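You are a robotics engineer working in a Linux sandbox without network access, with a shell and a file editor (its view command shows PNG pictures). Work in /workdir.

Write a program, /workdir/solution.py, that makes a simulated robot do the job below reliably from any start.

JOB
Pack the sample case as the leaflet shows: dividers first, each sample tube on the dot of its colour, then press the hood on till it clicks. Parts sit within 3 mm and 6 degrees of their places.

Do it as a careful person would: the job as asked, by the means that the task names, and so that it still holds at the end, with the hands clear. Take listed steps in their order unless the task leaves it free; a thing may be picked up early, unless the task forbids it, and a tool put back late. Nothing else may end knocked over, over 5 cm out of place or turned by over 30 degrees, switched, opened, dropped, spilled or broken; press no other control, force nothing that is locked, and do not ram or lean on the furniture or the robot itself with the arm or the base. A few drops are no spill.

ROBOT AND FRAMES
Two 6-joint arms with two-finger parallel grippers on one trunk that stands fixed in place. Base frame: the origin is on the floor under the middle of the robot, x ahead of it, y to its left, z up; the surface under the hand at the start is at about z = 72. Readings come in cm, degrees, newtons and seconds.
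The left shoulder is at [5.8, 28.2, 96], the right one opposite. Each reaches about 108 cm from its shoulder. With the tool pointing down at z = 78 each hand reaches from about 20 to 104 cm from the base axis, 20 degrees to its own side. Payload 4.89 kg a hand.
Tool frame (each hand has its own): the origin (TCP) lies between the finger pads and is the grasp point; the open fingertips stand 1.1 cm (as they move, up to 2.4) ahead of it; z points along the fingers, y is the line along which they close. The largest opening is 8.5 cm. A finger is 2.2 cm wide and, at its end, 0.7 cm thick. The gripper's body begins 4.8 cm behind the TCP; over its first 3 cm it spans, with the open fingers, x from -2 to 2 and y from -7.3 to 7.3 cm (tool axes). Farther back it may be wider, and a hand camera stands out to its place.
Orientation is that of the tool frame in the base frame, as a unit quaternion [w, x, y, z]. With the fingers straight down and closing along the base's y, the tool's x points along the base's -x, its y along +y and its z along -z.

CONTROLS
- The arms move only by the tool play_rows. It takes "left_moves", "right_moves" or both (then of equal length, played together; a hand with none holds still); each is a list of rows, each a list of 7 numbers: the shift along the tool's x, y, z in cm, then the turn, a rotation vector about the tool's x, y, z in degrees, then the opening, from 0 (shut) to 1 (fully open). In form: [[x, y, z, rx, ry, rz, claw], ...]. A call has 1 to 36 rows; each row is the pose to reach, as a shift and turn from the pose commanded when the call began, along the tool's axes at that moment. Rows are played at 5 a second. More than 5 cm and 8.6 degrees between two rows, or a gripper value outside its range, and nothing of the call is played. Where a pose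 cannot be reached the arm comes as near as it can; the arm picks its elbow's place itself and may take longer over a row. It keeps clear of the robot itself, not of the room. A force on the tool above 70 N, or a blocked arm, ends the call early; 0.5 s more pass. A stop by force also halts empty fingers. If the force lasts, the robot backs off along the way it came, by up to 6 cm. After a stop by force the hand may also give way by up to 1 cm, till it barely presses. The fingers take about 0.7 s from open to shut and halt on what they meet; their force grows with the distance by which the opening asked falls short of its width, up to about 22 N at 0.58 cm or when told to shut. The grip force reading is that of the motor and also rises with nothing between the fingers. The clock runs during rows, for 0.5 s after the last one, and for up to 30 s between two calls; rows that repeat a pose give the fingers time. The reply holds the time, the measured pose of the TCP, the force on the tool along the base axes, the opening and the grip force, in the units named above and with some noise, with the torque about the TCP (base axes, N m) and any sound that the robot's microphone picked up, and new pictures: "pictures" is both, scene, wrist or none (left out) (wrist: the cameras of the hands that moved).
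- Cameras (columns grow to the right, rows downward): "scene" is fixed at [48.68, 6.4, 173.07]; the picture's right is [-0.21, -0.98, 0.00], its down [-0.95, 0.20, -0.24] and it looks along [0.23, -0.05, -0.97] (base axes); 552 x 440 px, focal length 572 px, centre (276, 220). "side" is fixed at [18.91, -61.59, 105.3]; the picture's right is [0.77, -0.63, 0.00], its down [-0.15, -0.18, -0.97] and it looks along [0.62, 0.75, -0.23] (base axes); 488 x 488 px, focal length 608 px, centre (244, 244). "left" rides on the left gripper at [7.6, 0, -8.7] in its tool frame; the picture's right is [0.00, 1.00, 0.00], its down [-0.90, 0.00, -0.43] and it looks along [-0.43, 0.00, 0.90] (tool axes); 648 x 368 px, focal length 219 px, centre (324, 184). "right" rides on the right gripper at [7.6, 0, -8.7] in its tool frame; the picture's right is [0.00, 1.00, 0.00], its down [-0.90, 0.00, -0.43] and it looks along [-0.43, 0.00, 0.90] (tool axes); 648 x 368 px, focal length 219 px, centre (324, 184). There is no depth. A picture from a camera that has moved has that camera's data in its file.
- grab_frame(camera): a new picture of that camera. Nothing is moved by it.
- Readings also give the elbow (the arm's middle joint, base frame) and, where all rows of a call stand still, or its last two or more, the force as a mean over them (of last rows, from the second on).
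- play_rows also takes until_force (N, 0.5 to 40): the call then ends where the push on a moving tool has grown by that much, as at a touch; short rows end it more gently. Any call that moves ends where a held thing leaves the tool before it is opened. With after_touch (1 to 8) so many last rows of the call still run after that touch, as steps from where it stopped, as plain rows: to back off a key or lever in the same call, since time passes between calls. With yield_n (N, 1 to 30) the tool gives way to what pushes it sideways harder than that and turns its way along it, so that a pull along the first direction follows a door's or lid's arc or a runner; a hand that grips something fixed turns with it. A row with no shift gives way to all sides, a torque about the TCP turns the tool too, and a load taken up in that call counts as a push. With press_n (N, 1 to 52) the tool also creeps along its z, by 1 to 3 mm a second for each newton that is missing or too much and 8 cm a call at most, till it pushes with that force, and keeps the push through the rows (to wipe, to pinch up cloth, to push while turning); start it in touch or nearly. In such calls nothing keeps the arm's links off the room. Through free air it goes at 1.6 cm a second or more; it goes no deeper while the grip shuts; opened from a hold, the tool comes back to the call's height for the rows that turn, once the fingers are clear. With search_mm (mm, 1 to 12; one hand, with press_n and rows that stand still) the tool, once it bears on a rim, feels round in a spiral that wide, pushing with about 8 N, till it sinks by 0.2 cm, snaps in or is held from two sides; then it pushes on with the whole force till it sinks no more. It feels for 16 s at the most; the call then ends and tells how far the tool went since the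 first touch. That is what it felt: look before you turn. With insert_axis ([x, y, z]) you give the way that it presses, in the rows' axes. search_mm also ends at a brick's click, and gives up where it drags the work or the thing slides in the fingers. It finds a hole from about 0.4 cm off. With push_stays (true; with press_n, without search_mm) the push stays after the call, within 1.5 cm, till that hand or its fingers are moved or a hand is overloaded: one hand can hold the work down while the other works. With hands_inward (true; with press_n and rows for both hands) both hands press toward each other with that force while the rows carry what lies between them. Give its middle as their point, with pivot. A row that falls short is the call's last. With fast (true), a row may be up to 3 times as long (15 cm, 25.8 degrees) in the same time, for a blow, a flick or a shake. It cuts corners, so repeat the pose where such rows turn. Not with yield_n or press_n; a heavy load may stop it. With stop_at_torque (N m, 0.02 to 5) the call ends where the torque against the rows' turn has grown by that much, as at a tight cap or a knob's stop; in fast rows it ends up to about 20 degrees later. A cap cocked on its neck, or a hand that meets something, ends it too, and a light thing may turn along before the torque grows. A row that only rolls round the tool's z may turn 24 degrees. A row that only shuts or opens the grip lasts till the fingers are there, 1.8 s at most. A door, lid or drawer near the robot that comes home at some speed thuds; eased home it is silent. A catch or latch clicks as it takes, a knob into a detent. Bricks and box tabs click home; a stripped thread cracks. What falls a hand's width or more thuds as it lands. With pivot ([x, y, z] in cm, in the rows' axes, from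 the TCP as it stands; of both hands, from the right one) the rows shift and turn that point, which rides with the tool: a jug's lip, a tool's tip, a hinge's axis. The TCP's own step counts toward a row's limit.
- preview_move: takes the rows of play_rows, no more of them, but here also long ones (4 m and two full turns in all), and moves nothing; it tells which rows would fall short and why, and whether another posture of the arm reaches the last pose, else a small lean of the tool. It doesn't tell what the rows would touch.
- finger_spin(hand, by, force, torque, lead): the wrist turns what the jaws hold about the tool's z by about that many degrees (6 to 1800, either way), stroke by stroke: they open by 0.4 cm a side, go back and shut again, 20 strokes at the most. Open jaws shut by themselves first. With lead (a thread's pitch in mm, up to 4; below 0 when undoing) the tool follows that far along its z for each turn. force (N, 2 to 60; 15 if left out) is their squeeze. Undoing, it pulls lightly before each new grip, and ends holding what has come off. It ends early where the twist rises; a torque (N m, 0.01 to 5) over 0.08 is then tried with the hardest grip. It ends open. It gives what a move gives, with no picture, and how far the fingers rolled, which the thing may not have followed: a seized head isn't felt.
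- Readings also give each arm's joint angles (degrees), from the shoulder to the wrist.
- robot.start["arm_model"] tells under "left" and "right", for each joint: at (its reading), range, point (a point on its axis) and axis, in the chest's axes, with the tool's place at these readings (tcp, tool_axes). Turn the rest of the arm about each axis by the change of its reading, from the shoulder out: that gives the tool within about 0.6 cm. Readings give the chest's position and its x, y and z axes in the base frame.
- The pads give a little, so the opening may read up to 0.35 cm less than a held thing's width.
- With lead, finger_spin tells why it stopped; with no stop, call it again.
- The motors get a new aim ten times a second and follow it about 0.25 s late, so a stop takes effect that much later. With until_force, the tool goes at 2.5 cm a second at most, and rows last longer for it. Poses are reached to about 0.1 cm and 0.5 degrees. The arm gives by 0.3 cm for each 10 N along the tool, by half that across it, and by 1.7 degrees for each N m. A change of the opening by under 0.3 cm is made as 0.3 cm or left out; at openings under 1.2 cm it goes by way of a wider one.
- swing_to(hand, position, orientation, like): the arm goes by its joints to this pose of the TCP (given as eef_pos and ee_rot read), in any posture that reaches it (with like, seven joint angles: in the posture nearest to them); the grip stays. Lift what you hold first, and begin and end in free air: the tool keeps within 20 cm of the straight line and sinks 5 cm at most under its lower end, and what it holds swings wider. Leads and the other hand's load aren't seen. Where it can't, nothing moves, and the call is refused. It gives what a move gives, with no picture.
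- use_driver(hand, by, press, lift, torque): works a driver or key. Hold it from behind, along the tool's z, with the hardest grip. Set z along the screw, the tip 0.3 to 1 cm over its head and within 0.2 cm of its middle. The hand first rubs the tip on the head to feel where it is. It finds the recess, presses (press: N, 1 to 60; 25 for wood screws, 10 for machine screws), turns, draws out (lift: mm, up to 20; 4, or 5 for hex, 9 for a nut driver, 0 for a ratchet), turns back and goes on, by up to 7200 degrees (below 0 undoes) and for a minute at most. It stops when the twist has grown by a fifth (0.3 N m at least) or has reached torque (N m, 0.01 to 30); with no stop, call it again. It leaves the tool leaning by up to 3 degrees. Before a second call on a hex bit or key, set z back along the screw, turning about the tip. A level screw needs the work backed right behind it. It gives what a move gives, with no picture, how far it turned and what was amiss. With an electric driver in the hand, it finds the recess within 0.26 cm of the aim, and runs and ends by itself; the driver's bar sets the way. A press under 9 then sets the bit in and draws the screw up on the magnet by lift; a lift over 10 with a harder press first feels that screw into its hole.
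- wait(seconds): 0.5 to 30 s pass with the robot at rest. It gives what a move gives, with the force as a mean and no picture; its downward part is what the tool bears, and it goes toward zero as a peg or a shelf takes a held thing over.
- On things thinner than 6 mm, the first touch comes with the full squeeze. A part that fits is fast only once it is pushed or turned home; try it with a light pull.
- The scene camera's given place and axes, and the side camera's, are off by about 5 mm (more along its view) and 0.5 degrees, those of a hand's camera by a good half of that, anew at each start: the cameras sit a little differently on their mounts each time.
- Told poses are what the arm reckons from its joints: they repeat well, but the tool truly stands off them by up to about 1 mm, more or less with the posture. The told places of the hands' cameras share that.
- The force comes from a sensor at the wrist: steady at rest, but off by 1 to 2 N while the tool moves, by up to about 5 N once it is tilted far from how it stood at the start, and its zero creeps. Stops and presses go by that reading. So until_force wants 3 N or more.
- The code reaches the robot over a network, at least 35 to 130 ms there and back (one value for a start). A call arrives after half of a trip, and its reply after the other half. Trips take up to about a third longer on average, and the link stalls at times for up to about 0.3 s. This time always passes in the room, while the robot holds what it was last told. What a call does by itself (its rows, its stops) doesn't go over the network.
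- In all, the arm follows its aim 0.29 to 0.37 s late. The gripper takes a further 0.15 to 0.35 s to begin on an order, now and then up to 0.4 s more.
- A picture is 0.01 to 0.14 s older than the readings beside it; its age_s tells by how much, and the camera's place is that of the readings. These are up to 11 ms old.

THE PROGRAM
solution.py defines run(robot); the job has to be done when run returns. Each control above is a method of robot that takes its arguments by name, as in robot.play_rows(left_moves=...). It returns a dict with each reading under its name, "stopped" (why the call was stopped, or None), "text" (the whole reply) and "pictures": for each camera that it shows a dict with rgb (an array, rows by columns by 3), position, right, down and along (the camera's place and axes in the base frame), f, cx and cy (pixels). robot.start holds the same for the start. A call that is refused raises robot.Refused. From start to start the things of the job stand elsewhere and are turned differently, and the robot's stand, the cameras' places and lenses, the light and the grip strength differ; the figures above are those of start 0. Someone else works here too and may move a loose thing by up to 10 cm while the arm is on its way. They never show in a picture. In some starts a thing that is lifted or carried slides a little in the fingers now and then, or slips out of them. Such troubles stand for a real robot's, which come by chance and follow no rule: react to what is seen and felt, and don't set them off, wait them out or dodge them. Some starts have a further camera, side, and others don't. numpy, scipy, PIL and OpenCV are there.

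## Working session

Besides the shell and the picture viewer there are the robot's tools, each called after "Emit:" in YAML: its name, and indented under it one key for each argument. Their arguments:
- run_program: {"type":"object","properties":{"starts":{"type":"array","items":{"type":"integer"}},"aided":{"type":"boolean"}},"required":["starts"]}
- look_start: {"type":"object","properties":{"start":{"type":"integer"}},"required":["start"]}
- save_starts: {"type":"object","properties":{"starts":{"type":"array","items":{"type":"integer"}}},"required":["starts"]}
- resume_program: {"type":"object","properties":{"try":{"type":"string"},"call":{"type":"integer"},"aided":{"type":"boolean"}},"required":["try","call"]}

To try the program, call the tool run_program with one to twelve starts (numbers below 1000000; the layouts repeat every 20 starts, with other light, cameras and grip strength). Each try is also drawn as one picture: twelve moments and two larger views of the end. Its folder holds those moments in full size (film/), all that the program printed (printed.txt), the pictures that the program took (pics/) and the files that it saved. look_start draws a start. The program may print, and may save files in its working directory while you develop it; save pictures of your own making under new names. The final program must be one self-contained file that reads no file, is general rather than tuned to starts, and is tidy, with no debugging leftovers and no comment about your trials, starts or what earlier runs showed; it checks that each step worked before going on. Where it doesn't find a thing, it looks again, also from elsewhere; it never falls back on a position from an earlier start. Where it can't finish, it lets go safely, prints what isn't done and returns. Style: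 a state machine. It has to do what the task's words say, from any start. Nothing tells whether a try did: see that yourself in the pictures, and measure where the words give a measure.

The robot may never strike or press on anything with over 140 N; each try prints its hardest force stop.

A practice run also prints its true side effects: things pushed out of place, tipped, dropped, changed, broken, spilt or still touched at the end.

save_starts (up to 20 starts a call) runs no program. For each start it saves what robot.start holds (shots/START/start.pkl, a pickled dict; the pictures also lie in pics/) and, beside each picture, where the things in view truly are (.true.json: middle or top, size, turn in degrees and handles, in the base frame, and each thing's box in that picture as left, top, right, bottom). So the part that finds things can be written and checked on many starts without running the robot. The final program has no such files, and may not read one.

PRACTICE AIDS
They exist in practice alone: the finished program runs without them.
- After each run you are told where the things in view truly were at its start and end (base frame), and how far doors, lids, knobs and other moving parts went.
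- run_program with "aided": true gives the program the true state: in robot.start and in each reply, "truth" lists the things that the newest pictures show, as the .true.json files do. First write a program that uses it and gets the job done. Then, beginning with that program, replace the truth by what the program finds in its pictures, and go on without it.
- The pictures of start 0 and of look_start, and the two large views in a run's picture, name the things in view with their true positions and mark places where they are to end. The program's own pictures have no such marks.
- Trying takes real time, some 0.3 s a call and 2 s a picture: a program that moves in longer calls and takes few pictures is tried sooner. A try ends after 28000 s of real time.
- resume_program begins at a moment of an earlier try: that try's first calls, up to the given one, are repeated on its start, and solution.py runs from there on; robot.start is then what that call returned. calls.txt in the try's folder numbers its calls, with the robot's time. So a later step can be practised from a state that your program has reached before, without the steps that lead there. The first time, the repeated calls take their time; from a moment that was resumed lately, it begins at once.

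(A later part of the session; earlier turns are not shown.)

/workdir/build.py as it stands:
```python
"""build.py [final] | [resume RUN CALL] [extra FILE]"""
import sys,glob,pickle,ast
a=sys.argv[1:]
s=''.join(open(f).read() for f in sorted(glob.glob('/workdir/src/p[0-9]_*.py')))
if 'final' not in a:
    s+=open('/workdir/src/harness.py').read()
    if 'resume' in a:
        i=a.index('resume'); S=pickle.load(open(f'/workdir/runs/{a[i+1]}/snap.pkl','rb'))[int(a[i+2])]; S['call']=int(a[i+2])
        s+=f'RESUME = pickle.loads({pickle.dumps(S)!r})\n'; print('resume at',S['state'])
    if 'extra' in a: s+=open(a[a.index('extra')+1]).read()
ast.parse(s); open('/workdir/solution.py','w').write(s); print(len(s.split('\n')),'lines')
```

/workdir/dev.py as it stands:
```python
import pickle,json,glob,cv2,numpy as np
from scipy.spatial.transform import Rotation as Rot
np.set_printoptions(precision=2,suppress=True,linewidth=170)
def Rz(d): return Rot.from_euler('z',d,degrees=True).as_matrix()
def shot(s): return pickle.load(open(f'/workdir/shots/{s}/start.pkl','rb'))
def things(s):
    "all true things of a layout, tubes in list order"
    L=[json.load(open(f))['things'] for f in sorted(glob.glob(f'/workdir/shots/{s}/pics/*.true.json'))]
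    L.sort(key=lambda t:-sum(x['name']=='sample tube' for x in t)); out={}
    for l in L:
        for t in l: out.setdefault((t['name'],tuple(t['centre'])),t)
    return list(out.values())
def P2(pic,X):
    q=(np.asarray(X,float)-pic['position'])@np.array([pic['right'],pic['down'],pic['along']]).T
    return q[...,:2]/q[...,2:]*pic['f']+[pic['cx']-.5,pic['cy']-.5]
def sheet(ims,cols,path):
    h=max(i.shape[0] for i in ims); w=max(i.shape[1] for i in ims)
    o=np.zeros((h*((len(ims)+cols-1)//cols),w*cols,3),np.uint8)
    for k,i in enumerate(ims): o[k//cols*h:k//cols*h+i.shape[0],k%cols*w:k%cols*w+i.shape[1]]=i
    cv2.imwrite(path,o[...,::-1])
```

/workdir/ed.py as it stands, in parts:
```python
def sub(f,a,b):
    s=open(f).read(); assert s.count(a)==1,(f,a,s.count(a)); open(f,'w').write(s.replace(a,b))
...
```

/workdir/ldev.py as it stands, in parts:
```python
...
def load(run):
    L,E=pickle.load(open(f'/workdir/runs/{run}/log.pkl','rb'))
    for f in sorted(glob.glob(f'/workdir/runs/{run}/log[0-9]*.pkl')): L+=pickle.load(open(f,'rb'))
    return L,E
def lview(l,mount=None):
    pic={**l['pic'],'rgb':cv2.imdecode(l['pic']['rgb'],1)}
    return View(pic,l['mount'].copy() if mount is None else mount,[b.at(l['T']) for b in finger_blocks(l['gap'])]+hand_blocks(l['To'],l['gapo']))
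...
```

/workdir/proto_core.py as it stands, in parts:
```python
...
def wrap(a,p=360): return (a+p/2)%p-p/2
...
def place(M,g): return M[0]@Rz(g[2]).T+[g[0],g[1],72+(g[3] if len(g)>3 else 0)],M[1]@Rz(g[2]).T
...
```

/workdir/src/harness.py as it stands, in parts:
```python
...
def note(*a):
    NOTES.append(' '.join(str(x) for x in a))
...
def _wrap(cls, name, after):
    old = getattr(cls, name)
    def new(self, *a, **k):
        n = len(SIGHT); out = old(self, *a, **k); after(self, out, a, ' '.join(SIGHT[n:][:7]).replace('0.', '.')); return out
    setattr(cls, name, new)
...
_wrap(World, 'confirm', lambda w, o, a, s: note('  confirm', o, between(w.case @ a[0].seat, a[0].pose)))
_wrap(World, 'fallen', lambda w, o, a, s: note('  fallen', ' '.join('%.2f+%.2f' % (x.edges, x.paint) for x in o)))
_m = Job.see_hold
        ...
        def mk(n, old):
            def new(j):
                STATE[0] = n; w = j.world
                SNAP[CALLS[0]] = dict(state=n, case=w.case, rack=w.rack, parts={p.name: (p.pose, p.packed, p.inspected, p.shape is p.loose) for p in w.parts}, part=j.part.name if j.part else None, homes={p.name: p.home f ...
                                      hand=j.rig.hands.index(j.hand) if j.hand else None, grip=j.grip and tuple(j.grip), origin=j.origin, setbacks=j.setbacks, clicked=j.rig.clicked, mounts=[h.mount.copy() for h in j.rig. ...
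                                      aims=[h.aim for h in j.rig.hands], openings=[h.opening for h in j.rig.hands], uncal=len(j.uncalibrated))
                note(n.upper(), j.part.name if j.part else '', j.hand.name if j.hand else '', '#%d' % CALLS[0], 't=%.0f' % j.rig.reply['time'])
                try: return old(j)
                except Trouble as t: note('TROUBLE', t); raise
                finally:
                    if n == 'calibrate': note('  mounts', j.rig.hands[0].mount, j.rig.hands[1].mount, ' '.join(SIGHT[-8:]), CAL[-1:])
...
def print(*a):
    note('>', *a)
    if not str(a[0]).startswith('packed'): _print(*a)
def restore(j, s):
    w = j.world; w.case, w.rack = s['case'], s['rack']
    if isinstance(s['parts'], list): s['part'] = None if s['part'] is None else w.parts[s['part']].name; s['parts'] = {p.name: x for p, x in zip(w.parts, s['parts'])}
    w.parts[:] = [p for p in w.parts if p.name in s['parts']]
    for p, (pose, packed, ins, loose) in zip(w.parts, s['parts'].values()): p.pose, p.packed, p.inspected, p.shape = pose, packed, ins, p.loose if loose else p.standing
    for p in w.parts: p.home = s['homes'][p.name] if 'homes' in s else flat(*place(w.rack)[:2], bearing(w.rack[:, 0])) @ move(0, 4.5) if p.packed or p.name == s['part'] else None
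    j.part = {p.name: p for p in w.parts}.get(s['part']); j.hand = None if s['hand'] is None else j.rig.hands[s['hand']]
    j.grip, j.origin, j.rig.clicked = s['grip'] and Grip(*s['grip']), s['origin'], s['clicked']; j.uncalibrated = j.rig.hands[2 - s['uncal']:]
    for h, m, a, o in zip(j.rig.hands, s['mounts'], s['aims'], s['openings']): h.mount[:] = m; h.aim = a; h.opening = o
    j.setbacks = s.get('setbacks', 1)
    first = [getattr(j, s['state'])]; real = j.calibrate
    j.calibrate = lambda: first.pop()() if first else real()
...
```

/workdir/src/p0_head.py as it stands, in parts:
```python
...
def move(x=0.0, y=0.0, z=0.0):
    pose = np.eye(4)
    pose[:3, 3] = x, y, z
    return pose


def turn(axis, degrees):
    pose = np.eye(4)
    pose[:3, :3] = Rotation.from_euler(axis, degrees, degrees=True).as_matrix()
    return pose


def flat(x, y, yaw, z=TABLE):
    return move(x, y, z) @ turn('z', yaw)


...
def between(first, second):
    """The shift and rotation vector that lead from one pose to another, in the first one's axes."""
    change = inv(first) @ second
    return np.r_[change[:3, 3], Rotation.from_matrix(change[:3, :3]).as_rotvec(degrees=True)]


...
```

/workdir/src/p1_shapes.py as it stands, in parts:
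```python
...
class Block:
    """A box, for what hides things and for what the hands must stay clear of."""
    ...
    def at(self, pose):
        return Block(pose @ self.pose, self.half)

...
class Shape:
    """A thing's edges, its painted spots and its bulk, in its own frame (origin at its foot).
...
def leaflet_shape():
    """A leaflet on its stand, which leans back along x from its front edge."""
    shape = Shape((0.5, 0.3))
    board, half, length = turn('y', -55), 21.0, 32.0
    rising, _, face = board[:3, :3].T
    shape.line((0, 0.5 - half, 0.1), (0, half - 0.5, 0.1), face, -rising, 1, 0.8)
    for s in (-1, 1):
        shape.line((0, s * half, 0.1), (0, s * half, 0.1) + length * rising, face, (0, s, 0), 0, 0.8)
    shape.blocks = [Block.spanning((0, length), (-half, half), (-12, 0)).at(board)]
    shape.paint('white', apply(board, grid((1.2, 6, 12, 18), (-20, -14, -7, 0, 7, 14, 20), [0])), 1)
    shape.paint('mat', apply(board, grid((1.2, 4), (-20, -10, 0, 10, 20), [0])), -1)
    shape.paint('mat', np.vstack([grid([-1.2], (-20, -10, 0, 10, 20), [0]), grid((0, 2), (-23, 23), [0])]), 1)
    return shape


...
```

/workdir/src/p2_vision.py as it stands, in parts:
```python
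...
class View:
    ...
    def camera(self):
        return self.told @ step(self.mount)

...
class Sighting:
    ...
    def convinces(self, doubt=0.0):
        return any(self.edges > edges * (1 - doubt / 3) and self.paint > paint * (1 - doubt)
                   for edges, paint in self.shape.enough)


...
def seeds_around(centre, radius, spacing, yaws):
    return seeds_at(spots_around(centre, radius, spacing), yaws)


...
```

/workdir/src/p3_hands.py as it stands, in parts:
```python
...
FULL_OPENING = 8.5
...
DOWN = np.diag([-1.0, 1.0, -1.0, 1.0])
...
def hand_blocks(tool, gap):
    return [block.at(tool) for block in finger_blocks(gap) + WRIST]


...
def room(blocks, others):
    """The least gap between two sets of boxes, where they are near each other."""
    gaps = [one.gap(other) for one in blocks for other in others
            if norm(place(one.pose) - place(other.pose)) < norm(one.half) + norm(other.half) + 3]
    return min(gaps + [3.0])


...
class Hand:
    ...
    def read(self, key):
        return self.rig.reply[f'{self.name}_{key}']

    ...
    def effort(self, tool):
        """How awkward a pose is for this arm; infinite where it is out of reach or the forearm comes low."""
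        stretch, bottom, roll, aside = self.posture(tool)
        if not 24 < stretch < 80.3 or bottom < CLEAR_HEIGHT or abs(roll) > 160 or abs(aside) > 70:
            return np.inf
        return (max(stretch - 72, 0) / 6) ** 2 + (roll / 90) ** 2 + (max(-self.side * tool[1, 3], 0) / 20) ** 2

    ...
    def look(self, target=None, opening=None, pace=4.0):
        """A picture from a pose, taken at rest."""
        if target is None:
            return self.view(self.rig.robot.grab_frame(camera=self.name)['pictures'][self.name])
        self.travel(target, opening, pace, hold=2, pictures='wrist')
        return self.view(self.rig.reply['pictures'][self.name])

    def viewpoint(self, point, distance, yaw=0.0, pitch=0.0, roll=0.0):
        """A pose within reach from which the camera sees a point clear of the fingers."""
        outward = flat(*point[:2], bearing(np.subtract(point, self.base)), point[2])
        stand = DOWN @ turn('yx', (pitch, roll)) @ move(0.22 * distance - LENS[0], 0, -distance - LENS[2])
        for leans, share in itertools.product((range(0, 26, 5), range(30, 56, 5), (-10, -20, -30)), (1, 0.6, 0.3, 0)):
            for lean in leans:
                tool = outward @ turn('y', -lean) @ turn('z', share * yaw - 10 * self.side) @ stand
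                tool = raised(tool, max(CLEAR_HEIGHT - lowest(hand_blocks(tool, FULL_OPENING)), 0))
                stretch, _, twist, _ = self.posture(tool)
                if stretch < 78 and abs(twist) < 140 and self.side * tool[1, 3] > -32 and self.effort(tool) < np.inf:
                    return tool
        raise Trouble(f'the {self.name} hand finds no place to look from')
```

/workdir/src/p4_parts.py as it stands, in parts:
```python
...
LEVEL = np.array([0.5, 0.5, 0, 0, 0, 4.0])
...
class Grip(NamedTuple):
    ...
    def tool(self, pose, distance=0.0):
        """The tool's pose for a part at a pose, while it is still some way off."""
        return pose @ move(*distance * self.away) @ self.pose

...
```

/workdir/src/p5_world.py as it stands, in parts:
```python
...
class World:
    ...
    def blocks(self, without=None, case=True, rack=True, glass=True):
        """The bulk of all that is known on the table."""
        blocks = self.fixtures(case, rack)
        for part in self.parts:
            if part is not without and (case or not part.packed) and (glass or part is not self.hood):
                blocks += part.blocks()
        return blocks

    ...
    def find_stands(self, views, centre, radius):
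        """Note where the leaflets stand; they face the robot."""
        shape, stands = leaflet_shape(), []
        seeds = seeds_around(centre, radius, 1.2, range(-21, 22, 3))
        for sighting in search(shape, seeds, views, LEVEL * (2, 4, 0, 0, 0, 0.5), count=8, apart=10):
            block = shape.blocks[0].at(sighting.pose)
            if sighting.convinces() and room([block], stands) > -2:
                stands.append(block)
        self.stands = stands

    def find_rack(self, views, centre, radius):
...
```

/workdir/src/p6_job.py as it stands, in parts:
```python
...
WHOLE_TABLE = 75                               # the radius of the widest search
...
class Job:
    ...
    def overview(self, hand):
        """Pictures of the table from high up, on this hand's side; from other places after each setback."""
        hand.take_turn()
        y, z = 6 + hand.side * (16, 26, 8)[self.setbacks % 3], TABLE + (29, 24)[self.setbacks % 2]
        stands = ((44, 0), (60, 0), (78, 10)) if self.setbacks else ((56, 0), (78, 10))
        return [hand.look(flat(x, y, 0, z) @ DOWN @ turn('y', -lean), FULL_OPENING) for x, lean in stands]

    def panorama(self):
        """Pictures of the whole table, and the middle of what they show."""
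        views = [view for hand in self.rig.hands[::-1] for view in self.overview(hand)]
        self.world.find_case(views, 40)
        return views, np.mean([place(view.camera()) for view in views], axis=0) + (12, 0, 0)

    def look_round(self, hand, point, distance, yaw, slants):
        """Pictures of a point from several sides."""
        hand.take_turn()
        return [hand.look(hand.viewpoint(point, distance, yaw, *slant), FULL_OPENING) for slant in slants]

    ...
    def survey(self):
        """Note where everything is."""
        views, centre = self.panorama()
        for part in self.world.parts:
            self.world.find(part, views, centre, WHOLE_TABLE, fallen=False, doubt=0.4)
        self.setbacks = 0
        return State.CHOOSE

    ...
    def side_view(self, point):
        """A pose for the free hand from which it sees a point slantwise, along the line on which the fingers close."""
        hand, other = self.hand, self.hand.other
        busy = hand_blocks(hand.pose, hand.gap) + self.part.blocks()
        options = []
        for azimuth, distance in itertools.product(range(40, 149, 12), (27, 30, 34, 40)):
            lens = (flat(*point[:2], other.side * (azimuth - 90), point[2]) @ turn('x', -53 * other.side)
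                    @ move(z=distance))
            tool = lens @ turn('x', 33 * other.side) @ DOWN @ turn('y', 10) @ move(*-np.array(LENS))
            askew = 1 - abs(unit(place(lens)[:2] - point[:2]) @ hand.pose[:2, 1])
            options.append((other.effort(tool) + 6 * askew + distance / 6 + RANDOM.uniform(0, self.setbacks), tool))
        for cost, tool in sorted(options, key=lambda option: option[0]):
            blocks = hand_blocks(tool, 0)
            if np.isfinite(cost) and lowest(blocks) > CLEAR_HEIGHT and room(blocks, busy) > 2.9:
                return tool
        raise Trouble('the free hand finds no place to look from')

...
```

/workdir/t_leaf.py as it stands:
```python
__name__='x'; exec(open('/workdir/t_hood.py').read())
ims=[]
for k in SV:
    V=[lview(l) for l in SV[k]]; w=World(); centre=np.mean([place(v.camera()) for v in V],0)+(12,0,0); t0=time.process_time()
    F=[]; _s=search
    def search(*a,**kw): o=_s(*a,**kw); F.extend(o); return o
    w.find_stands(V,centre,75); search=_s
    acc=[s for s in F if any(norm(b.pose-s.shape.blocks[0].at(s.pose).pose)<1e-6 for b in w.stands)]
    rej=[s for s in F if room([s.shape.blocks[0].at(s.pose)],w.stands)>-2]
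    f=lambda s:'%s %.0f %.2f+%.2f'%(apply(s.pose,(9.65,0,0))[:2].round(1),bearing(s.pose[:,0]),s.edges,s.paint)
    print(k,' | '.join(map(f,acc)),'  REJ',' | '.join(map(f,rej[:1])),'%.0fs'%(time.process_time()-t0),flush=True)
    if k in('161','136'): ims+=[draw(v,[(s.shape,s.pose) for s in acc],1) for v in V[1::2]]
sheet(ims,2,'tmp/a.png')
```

```bash
cd /workdir && cat src/p2_vision.py; cat ed.py; cat t_hood.py | head -30
```

```text
# ---------------------------------------------------------------- pictures

# Hue, range of saturation, tolerance and range of lightness, all against the green mat.
PAINTS = {
    'red': (-24, 0.6, 1.8, 0.05, -3, 3),
    'orange': (-57, 0.62, 1.8, 0.04, -3, 3),
    'yellow': (-81, 0.62, 1.8, 0.04, -3, 3),
    'green': (-172, 0.43, 1.0, 0.04, -3, 3),
    'blue': (117, 0.58, 1.4, 0.03, -3, 3),
    'purple': (51, 0.36, 0.9, 0.04, -3, 3),
    'black': (124, 0.2, 0.42, 0.03, -3, -0.05),
    'soot': (114, 0.03, 0.2, 0.06, -3, -0.3),
    'white': (-50, 0.0, 0.08, 0.06, 0.1, 3),
    'grey': (118, 0.03, 0.1, 0.045, -0.9, 0.4),
    'haze': (150, 0.06, 0.11, 0.035, 0.05, 1.0),
    'wood': (-60, 0.27, 0.55, 0.04, -1, 3),
    'mat': (180, 0.2, 0.26, 0.025, -3, 3),
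}
MAT_GREEN = 0.22
FAINT = 0.06
RANDOM = np.random.default_rng(0)


class View:
    """A hand camera's picture. `mount` is the camera's error of place, filled in by calibration."""

    def __init__(self, picture, mount, blocks=()):
        self.picture, self.rgb = picture, picture['rgb']
        self.told = move(*picture['position'])
        self.told[:3, :3] = np.transpose([picture['right'], picture['down'], picture['along']])
        self.focus = picture['f']
        self.centre = np.array([picture['cx'], picture['cy']]) - 0.5
        self.mount, self.blocks = mount, blocks
        self.maps = {}

    def without(self, blocks):
        """The same picture with some things blotted out."""
        return View(self.picture, self.mount, [*self.blocks, *(Block(block.pose, block.half + 0.15) for block in blocks)])

    def camera(self):
        return self.told @ step(self.mount)

    def project(self, points, camera=None):
        local = apply(inv(self.camera() if camera is None else camera), points)
        return local[..., :2] / np.maximum(local[..., 2:], 0.5) * self.focus + self.centre

    def lookup(self, layer, pixels):
        u = np.clip(pixels[..., 0] + 0.5, 0, layer.shape[1] - 1).astype(np.intp)
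        v = np.clip(pixels[..., 1] + 0.5, 0, layer.shape[0] - 1).astype(np.intp)
        return layer[v, u]

    @cached_property
    def clear(self):
        """Where the picture isn't blotted out, as by the grippers."""
        mask = np.zeros(self.rgb.shape[:2], np.uint8)
        mask[3:-3, 3:-3] = 1
        for block in self.blocks:
            if apply(inv(self.camera()), block.corners())[:, 2].max() > 0.5:
                corners = np.clip(self.project(block.corners()), -1e4, 1e4).round().astype(np.int32)
                cv2.fillConvexPoly(mask, cv2.convexHull(corners), 0)
        return mask > 0

    @cached_property
    def tones(self):
        """Lightness and two colour differences, balanced on the mat."""
        r, g, b = cv2.split(np.log(cv2.GaussianBlur(self.rgb.astype(np.float32), (0, 0), 0.7) + 10))
        tones = np.dstack([(r + g + b) / 3, r - g, b - (r + g) / 2])
        sample = tones[::3, ::3][self.clear[::3, ::3]]
        counts, reds, blues = np.histogram2d(*sample[:, 1:].T, bins=(30, 40), range=((-0.8, -0.1), (-0.45, 0.5)))
        i, j = np.unravel_index(cv2.GaussianBlur(counts, (0, 0), 1.5).argmax(), counts.shape)
        mat = np.array([0, reds[i], blues[j]])
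        for _ in range(2):
            mat = np.median(sample[np.argsort(norm(sample[:, 1:] - mat[1:], axis=1))[:len(sample) // 5]], axis=0)
        return tones - (mat + (0, MAT_GREEN, 0)).astype(np.float32)

    def paint(self, name):
        """How well each pixel matches a paint, from 0 to 1. A streak is white and thin."""
        if name == 'streak':
            return cv2.morphologyEx(self.paint('white'), cv2.MORPH_TOPHAT, np.ones((7, 7)))
        if name not in self.maps:
            hue, weak, strong, tolerance, dark, light = PAINTS[name]
            cos, sin = float(np.cos(np.radians(hue))), float(np.sin(np.radians(hue)))
            level, a, b = cv2.split(self.tones)
            along, across = a * cos + b * sin, b * cos - a * sin
            nearest = np.clip(along, weak, strong)
            off = ((along - nearest) ** 2 + across ** 2) / (tolerance + 0.11 * nearest) ** 2
            off += ((level - np.clip(level, dark, light)) / 0.15) ** 2
            if name == 'white':
                off[self.rgb.min(2) > 245] = 0
            self.maps[name] = np.where(self.clear, np.exp(-off / 2), 0)
        return self.maps[name]

    @cached_property
    def channels(self):
        """Red, green, blue and their least, which tells white and grey from colours."""
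        return np.dstack([self.rgb, self.rgb.min(2)]).astype(np.float32)

    @cached_property
    def slopes(self):
        smooth = np.log(cv2.GaussianBlur(self.channels, (0, 0), 1.1) + 20)
        return np.stack(np.gradient(smooth, axis=(1, 0)), axis=-1)

    def outline(self, shape, pose, others=()):
        """The edge points in sight: the points, their pixels, their outward normals and signs."""
        eye = apply(inv(pose), place(self.camera()))
        points, face, side, sign = np.split(shape.edges_from(eye), [3, 6, 9], axis=1)
        sight = unit(eye - points)
        front, flank = (face * sight).sum(1), (side * sight).sum(1)
        pixels = self.project(apply(pose, points))
        along = self.project(apply(pose, points + 0.05 * np.cross(face, side))) - pixels
        normals = unit(along[:, ::-1] * (1, -1))
        outward = self.project(apply(pose, points + 0.05 * side)) - pixels
        normals *= np.sign((normals * outward).sum(1))[:, None]
        seen = (np.maximum(front, flank * shape.opaque) > 0.03) & (norm(along, axis=1) > 0.06)
        for offset in (-1.5, 1.5):
            seen &= self.lookup(self.clear, pixels + offset * normals)
        for block in shape.blocks * shape.opaque + [block.at(inv(pose)) for block in others]:
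            seen[seen] = ~block.hides(points[seen], eye)
        return points[seen], pixels[seen], normals[seen], (sign[:, 0] * (front > 0.2))[seen]

    def trace(self, pixels, normals, signs, reach):
        """Look across each edge point for the step in the picture: how far off, and how strong."""
        offsets = np.arange(-reach - 2, reach + 2.01, 0.25)
        profile = 0
        for aside in (-0.8, 0, 0.8):
            start = pixels + aside * normals[:, ::-1] * (1, -1)
            at = (start[:, None] + offsets[:, None] * normals[:, None]).astype(np.float32)
            profile = profile + cv2.remap(self.channels, at, None, cv2.INTER_CUBIC) / 3
        slope = 4 * gaussian_filter1d(profile, 2.4, axis=1, order=1)
        strength = np.where(signs[:, None] > 0, -slope[..., 3], norm(slope[..., :3], axis=2) / 1.7)
        strength /= profile[..., :3].mean((1, 2))[:, None] + 30
        before, here, after = strength[:, 7:-9], strength[:, 8:-8], strength[:, 9:-7]
        peaks = np.where((here >= before) & (here > after), here, 0)
        pick = np.arange(len(pixels)), (peaks * np.exp(-(offsets[8:-8] / reach) ** 2)).argmax(1)
        fine = 0.5 * (before - after)[pick] / np.minimum((before - 2 * here + after)[pick], -1e-9)
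        return offsets[8:-8][pick[1]] + 0.25 * np.clip(fine, -1, 1), peaks[pick]


def paint_match(shape, poses, views):
    """How well the shape's spots match the pictures at each of the poses; 1 is a full match."""
    points = np.vstack([points for _, points, _ in shape.spots])
    points = np.c_[points, np.ones(len(points))].T.astype(np.float32)
    parts = np.cumsum([0] + [len(points) for _, points, _ in shape.spots])
    weights = np.concatenate([np.full(len(points), weight / len(points)) for _, points, weight in shape.spots])
    on, beside = np.maximum(weights, 0), np.maximum(-weights, 0)
    scores = []
    for batch in np.array_split(poses, 1 + len(poses) // 4000):
        score, seen = 0, 0
        for view in views:
            local = (inv(view.camera())[:3] @ batch).astype(np.float32) @ points
            pixels = local[:, :2] * (view.focus / np.maximum(local[:, 2:], 0.5))
            pixels = pixels.transpose(0, 2, 1) + view.centre.astype(np.float32)
            for (name, _, weight), first, last in zip(shape.spots, parts, parts[1:]):
                score = score + weight * view.lookup(view.paint(name), pixels[:, first:last]).mean(1)
            clear = view.lookup(view.clear, pixels)
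            share = clear @ on / on.sum()
            score, seen = score - 0.3 * share * (~clear @ beside), seen + share
        scores.append(score / on.sum() / (0.8 * np.maximum(seen, 1) + 0.2 * len(views)))
    return np.concatenate(scores)


def edge_match(outlines, poses, views):
    score, count = 0, 20
    for view, (points, _, normals, signs) in zip(views, outlines):
        spots = points @ poses[:, :3, :3].transpose(0, 2, 1) + poses[:, None, :3, 3]
        slopes = view.lookup(view.slopes, view.project(spots))
        slope = slopes[..., 0] * normals[:, :1] + slopes[..., 1] * normals[:, 1:]
        strength = np.where(signs > 0, -slope[..., 3], norm(slope[..., :3], axis=2) / 1.7)
        score = score + (strength / (abs(strength) + 0.05)).sum(1)
        count += len(points)
    return score / count


def climb(shape, pose, views, spread, others=(), rounds=(1, 0.7, 0.45, 0.25, 0.15)):
    """Improve a rough pose by trying many around it."""
    for shrink in rounds:
        outlines = [view.outline(shape, pose, others) for view in views]
        outlines = [[values[::2] for values in outline] for outline in outlines]
        tries = RANDOM.normal(size=(220, 6)) * spread * shrink
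        tries[0] = 0
        poses = pose @ step(tries)
        scores = paint_match(shape, poses, views) + 1.5 * edge_match(outlines, poses, views)
        pose = pose @ step(tries[np.argsort(-scores)[:4]].mean(0))
    return pose


def edge_marks(shape, pose, views, reach, others=()):
    """For each view, the shape's points, where their edges lie in the picture, and weighted normals."""
    marks = []
    for view in views:
        points, pixels, normals, signs = view.outline(shape, pose, others)
        if len(points):
            offset, strength = view.trace(pixels, normals, signs, reach)
            weight = np.sqrt(np.clip((strength - 0.012) / 0.06, 0, 1))
            marks.append((view, points, pixels + offset[:, None] * normals, normals * weight[:, None]))
    return marks


def agreement(shape, pose, views, others=()):
    """The share of the shape's edges that the pictures bear out.

    Each picture is given a little slack: it may be shifted, and light faces may bloom in it.
    """
    agree, count = 0, 0
    slack = grid(np.linspace(-1.2, 1.2, 7), np.linspace(-1.2, 1.2, 7), (0, 0.7))
    for view in views:
        points, pixels, normals, signs = view.outline(shape, pose, others)
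        if len(points):
            offset, strength = view.trace(pixels, normals, signs, 2.5)
            agree += ((abs(offset - slack @ np.c_[normals, signs].T) < 0.8) & (strength > 0.015)).sum(1).max()
            count += len(points)
    return agree / max(count, 30)


def notching(points, along, views, others):
    """How plainly some points differ from what lies to both sides of them; middling where they can't be seen."""
    total, count = 3 * FAINT, 3
    for view in views:
        pixels = view.project(points + np.reshape((-0.6, -0.2, -0.1, 0, 0.1, 0.2, 0.6), (-1, 1, 1)) * along)
        seen = view.lookup(view.clear, pixels).all(0) & (norm(pixels[0] - pixels[-1], axis=1) > 4)
        for block in others:
            seen[seen] = ~block.hides(points[seen], place(view.camera()))
        if seen.any():
            left, *middles, right = cv2.remap(view.tones, pixels[:, seen].astype(np.float32), None, cv2.INTER_LINEAR)
            contrast = norm(middles - (left + right) / 2, axis=2) - norm(left - right, axis=1) / 2
            total, count = total + np.clip(contrast, 0, 0.3).sum(1).max(), count + seen.sum()
    return total / count


def misfit(marks, pose, cameras):
    """How many pixels each of the shape's points lies beside its edge in the picture."""
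    return np.concatenate([((view.project(apply(pose, points), camera) - pixels) * normals).sum(1)
                           for (view, points, pixels, normals), camera in zip(marks, cameras)] + [[]])


def solve(errors_at, values, softness, pull, rounds=4):
    """Least squares that discounts errors beyond `softness` and pulls the values toward zero."""
    units = np.eye(len(values))
    for _ in range(rounds):
        errors = errors_at(values)
        slopes = np.array([errors_at(values + 1e-3 * axis) - errors for axis in units]) / 1e-3
        weighted = slopes / (1 + (errors / softness) ** 2)
        values = values - np.linalg.solve(weighted @ slopes.T + pull * units, weighted @ errors + pull * values)
    return values


def fit(shape, pose, views, spread, others=()):
    """Lay the shape's edges on those in the pictures; `spread` tells how freely it may shift and turn."""
    scale = np.diag(spread)[np.flatnonzero(spread)]
    values = np.zeros(len(scale))
    for reach, softness in ((3, 1.5), (2, 0.6), (1.5, 0.4)):
        marks = edge_marks(shape, pose @ step(values @ scale), views, reach, others)
        cameras = [view.camera() for view, *_ in marks]
        values = solve(lambda v: misfit(marks, pose @ step(v @ scale), cameras), values, softness, 1.0)
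    return pose @ step(values @ scale)


class Sighting:
    """A pose of a thing, with how well its edges and its paint agree with the pictures."""

    def __init__(self, shape, pose, views, spread, others=()):
        self.shape, self.pose = shape, fit(shape, pose, views, spread, others)
        self.edges = agreement(shape, self.pose, views, others)
        self.paint = paint_match(shape, self.pose[None], views)[0]
        self.score = self.edges + self.paint

    def convinces(self, doubt=0.0):
        return any(self.edges > edges * (1 - doubt / 3) and self.paint > paint * (1 - doubt)
                   for edges, paint in self.shape.enough)


def search(shape, seeds, views, spread, others=(), count=3, sieves=None, apart=1.8):
    """The sightings of a shape near the seed poses that best match the views (or the sieves), the best first."""
    if not len(seeds):
        return []
    scores = paint_match(shape, seeds, sieves or views)
    middle = np.mean([points.mean(0) for _, points, weight in shape.spots if weight > 0], axis=0)
    places = seeds[:, :3, :3] @ middle + seeds[:, :3, 3]
    least, found = 0.55 * scores.max(), []
    while len(found) < count and scores.max() >= max(least, 0.05):
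        best = scores.argmax()
        pose = climb(shape, seeds[best], views, spread, others)
        found.append(Sighting(shape, pose, views, spread, others))
        alike = (seeds[:, :3, :3] * seeds[best, :3, :3]).sum((1, 2)) > 2.6
        scores[(norm(places - places[best], axis=1) < apart) & alike] = -1
    return sorted(found, key=lambda sighting: -sighting.score)


def seeds_at(points, yaws):
    """Level poses at some points."""
    poses = np.repeat(np.array([turn('z', yaw) for yaw in yaws], np.float32), len(points), axis=0)
    poses[:, :3, 3] = np.tile(points, (len(yaws), 1))
    return poses


def spots_around(centre, radius, spacing):
    """A grid of points on the table around a centre."""
    ticks = np.arange(-(radius // spacing), radius // spacing + 1) * spacing
    spots = np.stack(np.meshgrid(ticks, ticks, 0), axis=-1).reshape(-1, 3)
    return spots[norm(spots, axis=1) <= radius] + (*centre[:2], TABLE)


def seeds_around(centre, radius, spacing, yaws):
    return seeds_at(spots_around(centre, radius, spacing), yaws)


def mat_share(spots, views, reach):
    """How much of a ring around each spot shows the bare mat in one picture or another."""
    rings = spots[:, None] + reach * circle(12)
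    return np.max([view.lookup(view.paint('mat'), view.project(rings)) for view in views], axis=0).mean(1)


def painted_points(paint, views, spots, centre, radius, count=900):
    """The points over some spots that have a paint in all the pictures; those near a centre go first."""
    points = np.vstack([spots + height * UP for height in np.arange(0.15, 12, 0.6)])
    match, seen = 0, 0
    for view in views:
        pixels = view.project(points)
        match = match + view.lookup(cv2.GaussianBlur(view.paint(paint), (0, 0), 1.5), pixels)
        seen = seen + view.lookup(view.clear, pixels)
    scores = match / np.maximum(seen + 0.3, 2.3) * (1 - 0.4 * (norm((points - centre)[:, :2], axis=1) / radius) ** 2)
    best = np.argsort(-scores)[:count]
    return points[best[scores[best] >= 0.55 * scores.max(initial=0)]]


def calibrate(shape, poses, views):
    """Find a camera's error of place from pictures of one thing, given its seeming pose in each.

    Gives the thing's true pose and the share of its edges that agree in the worst picture.
    """
    mount = views[0].mount
    scale = np.array([0.5, 0.5, 0.5, 0.6, 0.6, 0.6])
    start = flat(*place(poses[0])[:2], bearing(poses[0][:, 0]))
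    values = np.r_[mount / scale, np.zeros(4)]

    def thing(v):
        return start @ step([v[6], v[7], 0.1 * v[8], 0, 0, 3 * v[9]])

    for softness in (2.0, 0.4, 0.25):
        marks = [mark for pose, view in zip(poses, views) for mark in edge_marks(shape, pose, [view], 1.5)]
        values = solve(lambda v: misfit(marks, thing(v), [view.told @ step(v[:6] * scale) for view, *_ in marks]),
                       values, softness, 0.5, rounds=8)
        mount[:] = values[:6] * scale
        poses = [thing(values)] * len(views)
    return poses[0], min(agreement(shape, poses[0], [view]) for view in views)


def sub(f,a,b):
    s=open(f).read(); assert s.count(a)==1,(f,a,s.count(a)); open(f,'w').write(s.replace(a,b))
H='src/p0_head.py'; S='src/p1_shapes.py'; V='src/p2_vision.py'; R='src/p3_hands.py'; P='src/p4_parts.py'; W='src/p5_world.py'; J='src/p6_job.py'
"""t_hood.py [variant.py] : standing hood search over survey views and saved starts"""
import os; os.environ['OMP_NUM_THREADS']=os.environ['OPENBLAS_NUM_THREADS']='1'
exec(open('/workdir/ldev.py').read())
cv2.setNumThreads(1)
from multiprocessing import Pool
for a in sys.argv[1:]:
    if a.endswith('.py'): exec(open(a).read())
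SV=pickle.load(open('/workdir/tmp/survey.pkl','rb'))
L,_=load('037_start156'); SV['156']=L[:4]; SV['156p']=L[4:10]; del L,SV['2']
def case(k):
    if isinstance(k,str):
        V=[lview(l) for l in SV[k]]; T=[t for l in SV[k] for t in l['truth']]
    else: V=startviews(k); T=things(k)
    g=lambda n:[tpose(t) for t in T if t['name'].endswith(n)]
    return V,g('case hood'),g('sample case')
def one(k):
    V,h,c=case(k)
    if not h or not c: return
    h,c=h[0],c[0]
    top=apply(h,grid(np.linspace(-8,8,12),(-4,-3,-2,2,3,4),[HOOD_TOP]))
    if max(v.lookup(v.clear,v.project(top)).mean() for v in V)<.8: return
    w=World(); w.case=c; centre=np.mean([place(v.camera()) for v in V],0)+(12,0,0); t0=time.process_time()
    found=w.standing(w.hood,V,centre,75)[1:]
    err=lambda p:max(norm(place(p)-place(h)),abs(wrap(bearing(p[:,0])-bearing(h[:,0]),180))/8)
    ok=w.find(w.hood,V,centre,75,fallen=False,doubt=.4) if 0 else None
    found=sorted([s for s in found if s.convinces(.4)],key=lambda s:-(s.score+.6*s.edges))
    good=bool(found) and err(found[0].pose)<1.5
    tr=Sighting(w.hood.standing,h,V,w.hood.play); wrong=[s for s in found if err(s.pose)>=1.5]
    margin=(tr.score+.6*tr.edges)-(wrong[0].score+.6*wrong[0].edges) if wrong else 1
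    if not good: print(k,'true %.2f+%.2f'%(tr.edges,tr.paint),' '.join('%.0f:%.2f+%.2f'%(err(s.pose),s.edges,s.paint) for s in found[:3]),flush=True)
```

```bash
cd /workdir && python - <<'E'
exec(open('ed.py').read())
sub(W,'''        """Note where the leaflets stand; they face the robot."""
        shape, stands = leaflet_shape(), []
        seeds = seeds_around(centre, radius, 1.2, range(-21, 22, 3))
        for sighting in search(shape, seeds, views, LEVEL * (2, 4, 0, 0, 0, 0.5), count=8, apart=10):
            block = shape.blocks[0].at(sighting.pose)
            if sighting.convinces() and room([block], stands) > -2:
                stands.append(block)
        self.stands = stands
''','''        """Note where the leaflets stand; they face the robot side by side."""
        shape, poses = leaflet_shape(), []
        seeds = seeds_around(centre, radius, 1.2, range(-21, 22, 3))
        found = search(shape, seeds, views, LEVEL * (2, 4, 0, 0, 0, 0.5), count=8, apart=10)
        for sighting in sorted(found, key=lambda sighting: -sighting.edges):
            if sighting.convinces() and all(abs(between(pose, sighting.pose)[1]) > 38 for pose in poses):
                poses.append(sighting.pose)
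        self.stands = [shape.blocks[0].at(pose) for pose in poses]
''')
sub(S,"shape = Shape((0.5, 0.3))\n    board","shape = Shape((0.65, 0.3))\n    board")
sub(R,'''    def viewpoint(self, point, distance, yaw=0.0, pitch=0.0, roll=0.0):
        """A pose within reach from which the camera sees a point clear of the fingers."""''','''    def viewpoint(self, point, distance, yaw=0.0, pitch=0.0, roll=0.0, obstacles=()):
        """A free pose within reach from which the camera sees a point clear of the fingers."""''')
sub(R,'''                if stretch < 78 and abs(twist) < 140 and self.side * tool[1, 3] > -32 and self.effort(tool) < np.inf:
                    return tool''','''                easy = stretch < 78 and abs(twist) < 140 and self.side * tool[1, 3] > -32 and self.effort(tool) < np.inf
                if easy and room(hand_blocks(tool, FULL_OPENING), obstacles) > 2:
                    return tool''')
sub(J,'''        return [hand.look(hand.viewpoint(point, distance, yaw, *slant), FULL_OPENING) for slant in slants]''','''        tools = [hand.viewpoint(point, distance, yaw, *slant, self.world.stands) for slant in slants]
        return [hand.look(tool, FULL_OPENING) for tool in tools]''')
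sub(J,'''        views, centre = self.panorama()
        for part in self.world.parts:''','''        views, centre = self.panorama()
        self.world.find_stands(views, centre, WHOLE_TABLE)
        for part in self.world.parts:''')
sub(J,"busy = hand_blocks(hand.pose, hand.gap) + self.part.blocks()","busy = hand_blocks(hand.pose, hand.gap) + self.part.blocks() + self.world.stands")
sub(J,'''        stands = ((44, 0), (60, 0), (78, 10)) if self.setbacks else ((56, 0), (78, 10))
        return [hand.look(flat(x, y, 0, z) @ DOWN @ turn('y', -lean), FULL_OPENING) for x, lean in stands]''','''        stops = ((44, 0), (60, 0), (78, 10)) if self.setbacks else ((56, 0), (78, 10))
        return [hand.look(flat(x, y, 0, z) @ DOWN @ turn('y', -lean), FULL_OPENING) for x, lean in stops]''')
sub('src/harness.py',"dict(state=n, case=w.case,","dict(state=n, stands=[(b.pose,b.half) for b in w.stands], case=w.case,")
sub('src/harness.py',"w.case, w.rack = s['case'], s['rack']","w.case, w.rack = s['case'], s['rack']; w.stands = [Block(*b) for b in s.get('stands', [])]")
sub('src/harness.py',"_wrap(World, 'fallen',","_wrap(World, 'find_stands', lambda w, o, a, s: note('  stands', [place(b.pose).round(1) for b in w.stands], s))\n_wrap(World, 'fallen',")
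E
python build.py; cat t_nom.py; cat ldev.py | head -40; timeout 550 python t_leaf.py 2>&1 | cut -c1-170
```

```text
2043 lines
"""t_nom.py RUNPREFIXES: rescore the logged standing sightings; prints the weakest per kind"""
import os; os.environ['OMP_NUM_THREADS']=os.environ['OPENBLAS_NUM_THREADS']='1'
exec(open('/workdir/ldev.py').read())
from multiprocessing import Pool
def one(run):
    out=[]
    if not os.path.exists(f'/workdir/runs/{run}/log.pkl'): return out
    L,E=load(run); S=pickle.load(open(f'/workdir/runs/{run}/snap.pkl','rb'))
    for k,ix,pose,x in E:
        if k not in('find','refine') or pose is None or L[ix[0]]['state'] not in('locate','pick','check','inspect') or KIND not in x: continue
        s=S[max(c for c in S if c<L[ix[0]]['call'])]; w=World(); w.case,w.rack=s['case'],s['rack']
        if not isinstance(s['parts'],dict): continue
        for p in w.parts:
            if p.name in s['parts']: p.pose,p.packed,p.inspected,lo=s['parts'][p.name]; p.shape=p.loose if lo else p.standing
        part=[p for p in w.parts if p.name==x][0]
        g=Sighting(part.standing,pose,[lview(L[i]) for i in ix],part.play,w.blocks(part,glass=False))
        out.append((type(part).__name__,L[ix[0]]['state'],round(float(g.edges),2),round(float(g.paint),2),f'{run[:3]}/{run[-3:]}:{ix[0]}'))
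    return out
KIND=sys.argv[1]
runs=[d.split('/')[-1] for a in sys.argv[2:] for d in sorted(glob.glob(f'/workdir/runs/{a}*'))]
with Pool(2) as p: R=sum(p.map(one,runs,1),[])
for key in sorted({r[:2] for r in R}):
    X=[r for r in R if r[:2]==key]
    print(*key,len(X),'edges',' '.join('%.2f+%.2f(%s)'%r[2:] for r in sorted(X,key=lambda r:r[2])[:3]),'| paint',' '.join('%.2f+%.2f(%s)'%r[2:] for r in sorted(X,key=lambda r:r[3])[:2]))
exec(open('/workdir/vdev.py').read())
for f in sorted(glob.glob('/workdir/src/p[3-9]_*.py')): exec(open(f).read())
def load(run):
    L,E=pickle.load(open(f'/workdir/runs/{run}/log.pkl','rb'))
    for f in sorted(glob.glob(f'/workdir/runs/{run}/log[0-9]*.pkl')): L+=pickle.load(open(f,'rb'))
    return L,E
def lview(l,mount=None):
    pic={**l['pic'],'rgb':cv2.imdecode(l['pic']['rgb'],1)}
    return View(pic,l['mount'].copy() if mount is None else mount,[b.at(l['T']) for b in finger_blocks(l['gap'])]+hand_blocks(l['To'],l['gapo']))
PARTS={p.name:p for p in packing_list()}
def show(run,ids,z=3,crop=(200,150),cols=3,path='/workdir/tmp/a.png',kinds=None):
    L,E=load(run); ims=[]
    for i in ids:
        v=lview(L[i]); items=[]
        for k,ix,pose,x in E:
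            if i in ix and pose is not None and (kinds is None or k in kinds):
                items.append((case_shape([n.split()[0] for n in x]) if k=='case' else PARTS[x].loose if k in('measure','loose') else PARTS[x].standing,pose))
        im=draw(v,items,z,crop if items else None) if items or not crop else cv2.resize(v.rgb,(int(crop[0]*z),int(crop[0]*z*368/648)))
        cv2.putText(im,str(i),(5,20),0,.7,(255,255,0),2); ims.append(im)
    sheet(ims,cols,path)
136 [91.8  5.5] -0 0.78+0.69 | [92.6 58. ] -0 0.79+0.63   REJ [106.6 -14.7] -15 0.22+0.47 1s
120 [102.7   0.3] -0 0.85+0.58 | [102.8  52.9] -0 0.78+0.60   REJ [83.7 48.8] -0 0.62+0.43 1s
121 [102.5   5.5] 0 0.80+0.58 | [102.6  58.2] -0 0.78+0.55   REJ [83.4 54.2] -0 0.58+0.47 1s
122 [97.4  1.5] -1 0.78+0.66 | [97.5 52.8] -0 0.75+0.63   REJ [78.3 48.4] -0 0.63+0.48 1s
123 [102.6   0.3] -0 0.81+0.69 | [102.6  52.7] 0 0.74+0.58   REJ [83.5 48.9] -0 0.64+0.48 1s
125 [102.5  63.5] 0 0.85+0.65 | [100.   11.9] -4 0.80+0.64   REJ [83.5 54.2] -1 0.51+0.49 1s
127 [105.7   7. ] 2 0.81+0.64 | [107.8  58.8] -0 0.78+0.64   REJ [88.6 47. ] -0 0.53+0.48 1s
128 [101.7  12.2] 2 0.75+0.72 | [102.5  63.4] 0 0.81+0.51   REJ [83.7 59.7] -0 0.59+0.46 1s
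129 [110.3   3.4] 4 0.86+0.60 | [112.4  53.1] 0 0.81+0.52   REJ [93.5 49.4] -0 0.69+0.41 1s
140 [102.7   0.3] 0 0.82+0.58 | [102.7  52.7] 0 0.75+0.60   REJ [83.5 48.9] -0 0.65+0.46 1s
142 [97.5 53.6] -0 0.80+0.63 | [97.3  1.5] -1 0.79+0.58   REJ [78.3 49.1] -0 0.66+0.46 1s
143 [102.5   0.5] -0 0.81+0.67 | [102.5  53.7] 0 0.73+0.62   REJ [83.4 43.1] -0 0.58+0.40 1s
144 [107.8  10.4] -0 0.88+0.69 | [107.9  63.2] -0 0.77+0.52   REJ  1s
145 [102.6  63. ] -0 0.88+0.64 | [99.9 11.4] -4 0.73+0.64   REJ [83.5 53.9] -1 0.58+0.51 1s
160 [102.5  52.7] 0 0.75+0.66 | [102.7   0.4] 0 0.81+0.57   REJ [83.4 48.8] -0 0.65+0.48 1s
161 [102.6   5.4] 0 0.83+0.61 | [102.6  58.1] -0 0.77+0.59   REJ [83.6 54.2] -1 0.57+0.49 1s
162 [97.5  1.5] -1 0.82+0.67 | [97.6 53.1] 0 0.77+0.69   REJ [78.4 49.1] -0 0.62+0.47 1s
163 [102.7   0.4] 0 0.83+0.70 | [102.7  53.7] 0 0.80+0.59   REJ [83.5 48.9] -0 0.64+0.45 1s
156 [91.8  5.4] -0 0.76+0.64 | [92.6 57.8] -0 0.77+0.58   REJ  1s
156p [91.8  5.4] -0 0.80+0.55 | [92.6 57.3] -0 0.79+0.42   REJ [106.7 -14.6] -13 0.28+0.35 2s
```

```bash
cd /workdir && python - <<'E'
exec(open('ed.py').read())
sub(S,"shape = Shape((0.65, 0.3))\n    board","shape = Shape((0.7, 0.45))\n    board")
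E
cat t_plan.py; grep -n "def things\|def tpose\|def startviews" -A6 vdev.py
```

```text
exec(open('ldev.py').read())
class R: 
    start=shot(2)
rig=Rig(R); w=World(); w.case=flat(63,0,-94); w.rack=flat(56,-21,2)
def T(part,pose):
    part.pose=pose; t=time.time(); p=plan_grasp(w,part,rig.hands)
    print(part.name, p.hand and (p.hand.name,'%.1f'%p.cost,'slant %.0f'%(180-tilt(p.pose@p.grip.pose)),'lean %.0f'%(180-tilt(p.grip.pose)),p.grip.width,p.grip.final),'%.1fs'%(time.time()-t))
    if p.hand and not p.grip.final:
        h=plan_hand_over(w,part,p.hand,p.grip); print('   ho',h.hand.name,'%.1f'%h.cost,p.hand.posture(h.pose@p.grip.pose),h.hand.posture(h.pose@h.grip.pose),(h.pose@p.grip.pose)[:3,2],(h.pose@h.grip.pose)[:3,2])
    part.pose=None
P=w.parts
T(P[0],w.rack@move(0,4.5,.5)); T(P[1],w.rack@move(0,-4.5,.5))
for yaw in (0,60,120): 
    T(P[0],flat(75,-14,yaw,72.15)@turn('x',90)); T(P[1],flat(75,-14,yaw,72.15)@turn('x',-90))
for p in P[:4]: p.packed=True
w.set_case(w.case)
T(P[4],flat(60,15,0))
for yaw in range(0,360,45): T(P[4],flat(75,18,yaw,73.79)@turn('y',90))
T(P[-1],flat(78,-8,-80))
11:def startviews(s):
12-    S=shot(s); out=[]
13-    for h in ('left','right'):
14-        q=S[h+'_ee_rot']; R=Rotation.from_quat([*q[1:],q[0]]).as_matrix()
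15-        out.append(mkview(dict(pic=S['pictures'][h],p=S[h+'_eef_pos'],R=R,gap=S[h+'_finger_gap'])))
16-    return out
17-def draw(view,items,z=2,crop=None,others=(),mask=False):
--
33:def tpose(t): return flat(*t['centre'][:2],t['yaw'],t['foot_top_z'][0])
```

```bash
cd /workdir && python - <<'E'
exec(open('ldev.py').read())
for t in things(16): print(t['name'],t['centre'],t['size'] if 'size' in t else '',t['yaw'])
E
```

```text
sample case [58.9, 7.5, 73.5] [18.1, 9.7, 3.1] 86.0
long divider [48.5, -9.9, 73.7] [16.4, 0.3, 2.5] -4.0
short divider [47.9, -18.9, 73.7] [8.0, 0.3, 2.5] -4.0
short divider [48.1, -15.9, 73.7] [8.0, 0.3, 2.5] -4.0
short divider [48.3, -12.9, 73.7] [8.0, 0.3, 2.5] -4.0
sample tube [63.8, 22.9, 75.3] [3.6, 3.6, 6.6] 53.0
sample tube [56.6, 25.5, 75.3] [3.6, 3.6, 6.6] 24.0
sample tube [74.6, 20.8, 75.3] [3.6, 3.6, 6.6] 96.0
sample tube [45.3, 13.0, 75.3] [3.6, 3.6, 6.6] 40.0
sample tube [75.6, 27.0, 75.3] [3.6, 3.6, 6.6] 72.0
sample tube [78.0, 34.4, 75.3] [3.6, 3.6, 6.6] 92.0
sample tube [43.0, 21.2, 75.3] [3.6, 3.6, 6.6] -158.0
sample tube [41.9, 36.1, 75.3] [3.6, 3.6, 6.6] -44.0
case hood [74.0, 3.9, 76.1] [18.0, 9.6, 8.2] -81.0
thumb nut [57.0, 35.7, 72.8] [2.6, 2.6, 1.6] 0.0
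divider rack [48.2, -14.4, 72.6] [17.6, 11.0, 1.2] -4.0
```

```bash
cd /workdir && grep -n "things" vdev.py dev.py | head; python - <<'E'
import json,glob
for f in sorted(glob.glob('/workdir/shots/16/**/*.true.json',recursive=True)):
    T=json.load(open(f)); T=T['things'] if isinstance(T,dict) else T
    print(f,[ (t['name'],t['centre'],t['yaw']) for t in T if 'leaf' in t['name']])
E
```

```text
vdev.py:3:from dev import shot,things,sheet
vdev.py:31:def tthings(l):
vdev.py:32:    T=l['truth']; return T['things'] if isinstance(T,dict) else T
dev.py:6:def things(s):
dev.py:7:    "all true things of a layout, tubes in list order"
dev.py:8:    L=[json.load(open(f))['things'] for f in sorted(glob.glob(f'/workdir/shots/{s}/pics/*.true.json'))]
/workdir/shots/16/pics/000_left.true.json []
/workdir/shots/16/pics/000_right.true.json []
/workdir/shots/16/pics/000_scene.true.json []
/workdir/shots/16/pics/000_side.true.json []
```

```bash
cd /workdir && python - <<'E'
s=open('t_stand.py').read()
s=s.replace("    class R: start=shot(k)","    key=k; k=int(k)%20\n    class R: start=shot(k)")
s=s.replace("    stands=[leaflet_shape().blocks[0].at(flat(*t['centre'][:2],wrap(t['yaw'],90))@move(-9.65)) for t in g('leaflet')]","    V=[lview(l) for l in SV[key]]; w.find_stands(V,np.mean([place(v.camera()) for v in V],0)+(12,0,0),75); stands=w.stands")
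s=s.replace("with Pool(2)","SV=pickle.load(open('/workdir/tmp/survey.pkl','rb')); del SV['2']\nwith Pool(2)").replace("range(20))","list({int(k)%20:k for k in SV}.values()))")
open('t_stand.py','w').write(s)
E
timeout 550 python t_stand.py 2>&1 | cut -c1-250
```

```text
16 2 8 ['Tube 5.9: 0.0/0.0 ', 'Tube 4.8: 0.0/0.0 ', 'Tube 3.3: 0.0/0.0 ', 'Hood 2.0: 1.1/1.1 ']
0 2 8 ['Tube 4.1: 0.0/0.0 ', 'Tube 6.5: 0.3/0.3 ', 'Hood 3.2: 2.9/2.9 ']
1 2 8 ['Tube 6.8: 0.0/0.0 ', 'Tube 1.8: 0.6/0.6 ', 'Tube 3.6: 0.0/0.0 ', 'Tube 13.3: 0.0/0.0 ', 'Hood 3.4: 1.6/1.6 ']
2 2 8 ['Tube 10.6: 0.1/0.1 ', 'Tube 10.0: 0.0/0.0 ', 'Hood 3.9: 1.5/1.5 ']
3 2 8 ['Tube 13.9: 0.0/0.0 ', 'Tube 11.6: 0.0/0.0 ', 'Tube 4.0: 0.5/0.5 ', 'Tube 4.4: 0.0/0.0 ', 'Hood 5.3: 2.3/2.3 ']
5 2 8 ['Tube 5.1: 0.0/0.0 ', 'Tube 7.1: 0.0/0.0 ', 'Hood 3.1: 1.6/1.6 ']
7 2 8 ['Tube 4.9: 0.4/0.4 ', 'Tube 12.4: 0.0/0.0 ', 'Tube 4.3: 0.5/0.5 ', 'Hood 5.0: 2.5/2.5 ']
8 2 8 ['Tube 7.5: 0.0/0.0 ', 'Tube 3.0: 0.1/0.1 ', 'Tube 10.2: 0.0/0.0 ', 'Hood 4.2: 2.0/2.0 ']
9 2 8 ['Tube 2.1: 2.5/2.5 ', 'Tube 11.3: 0.4/0.4 ', 'Hood 3.9: 7.0/7.0 ']
4 2 8 ['Tube 3.8: 0.5/0.5 ', 'Tube 8.1: 0.3/0.3 ', 'Hood 6.8: 2.4/2.4 ']
```

```bash
cd /workdir && python build.py && cp -r src old/src_ctx10a && df -h . | tail -1 && du -sh runs
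```

```text
2043 lines
/dev/vda        252G  4.0G   78G   5% /
2.0G	runs
```

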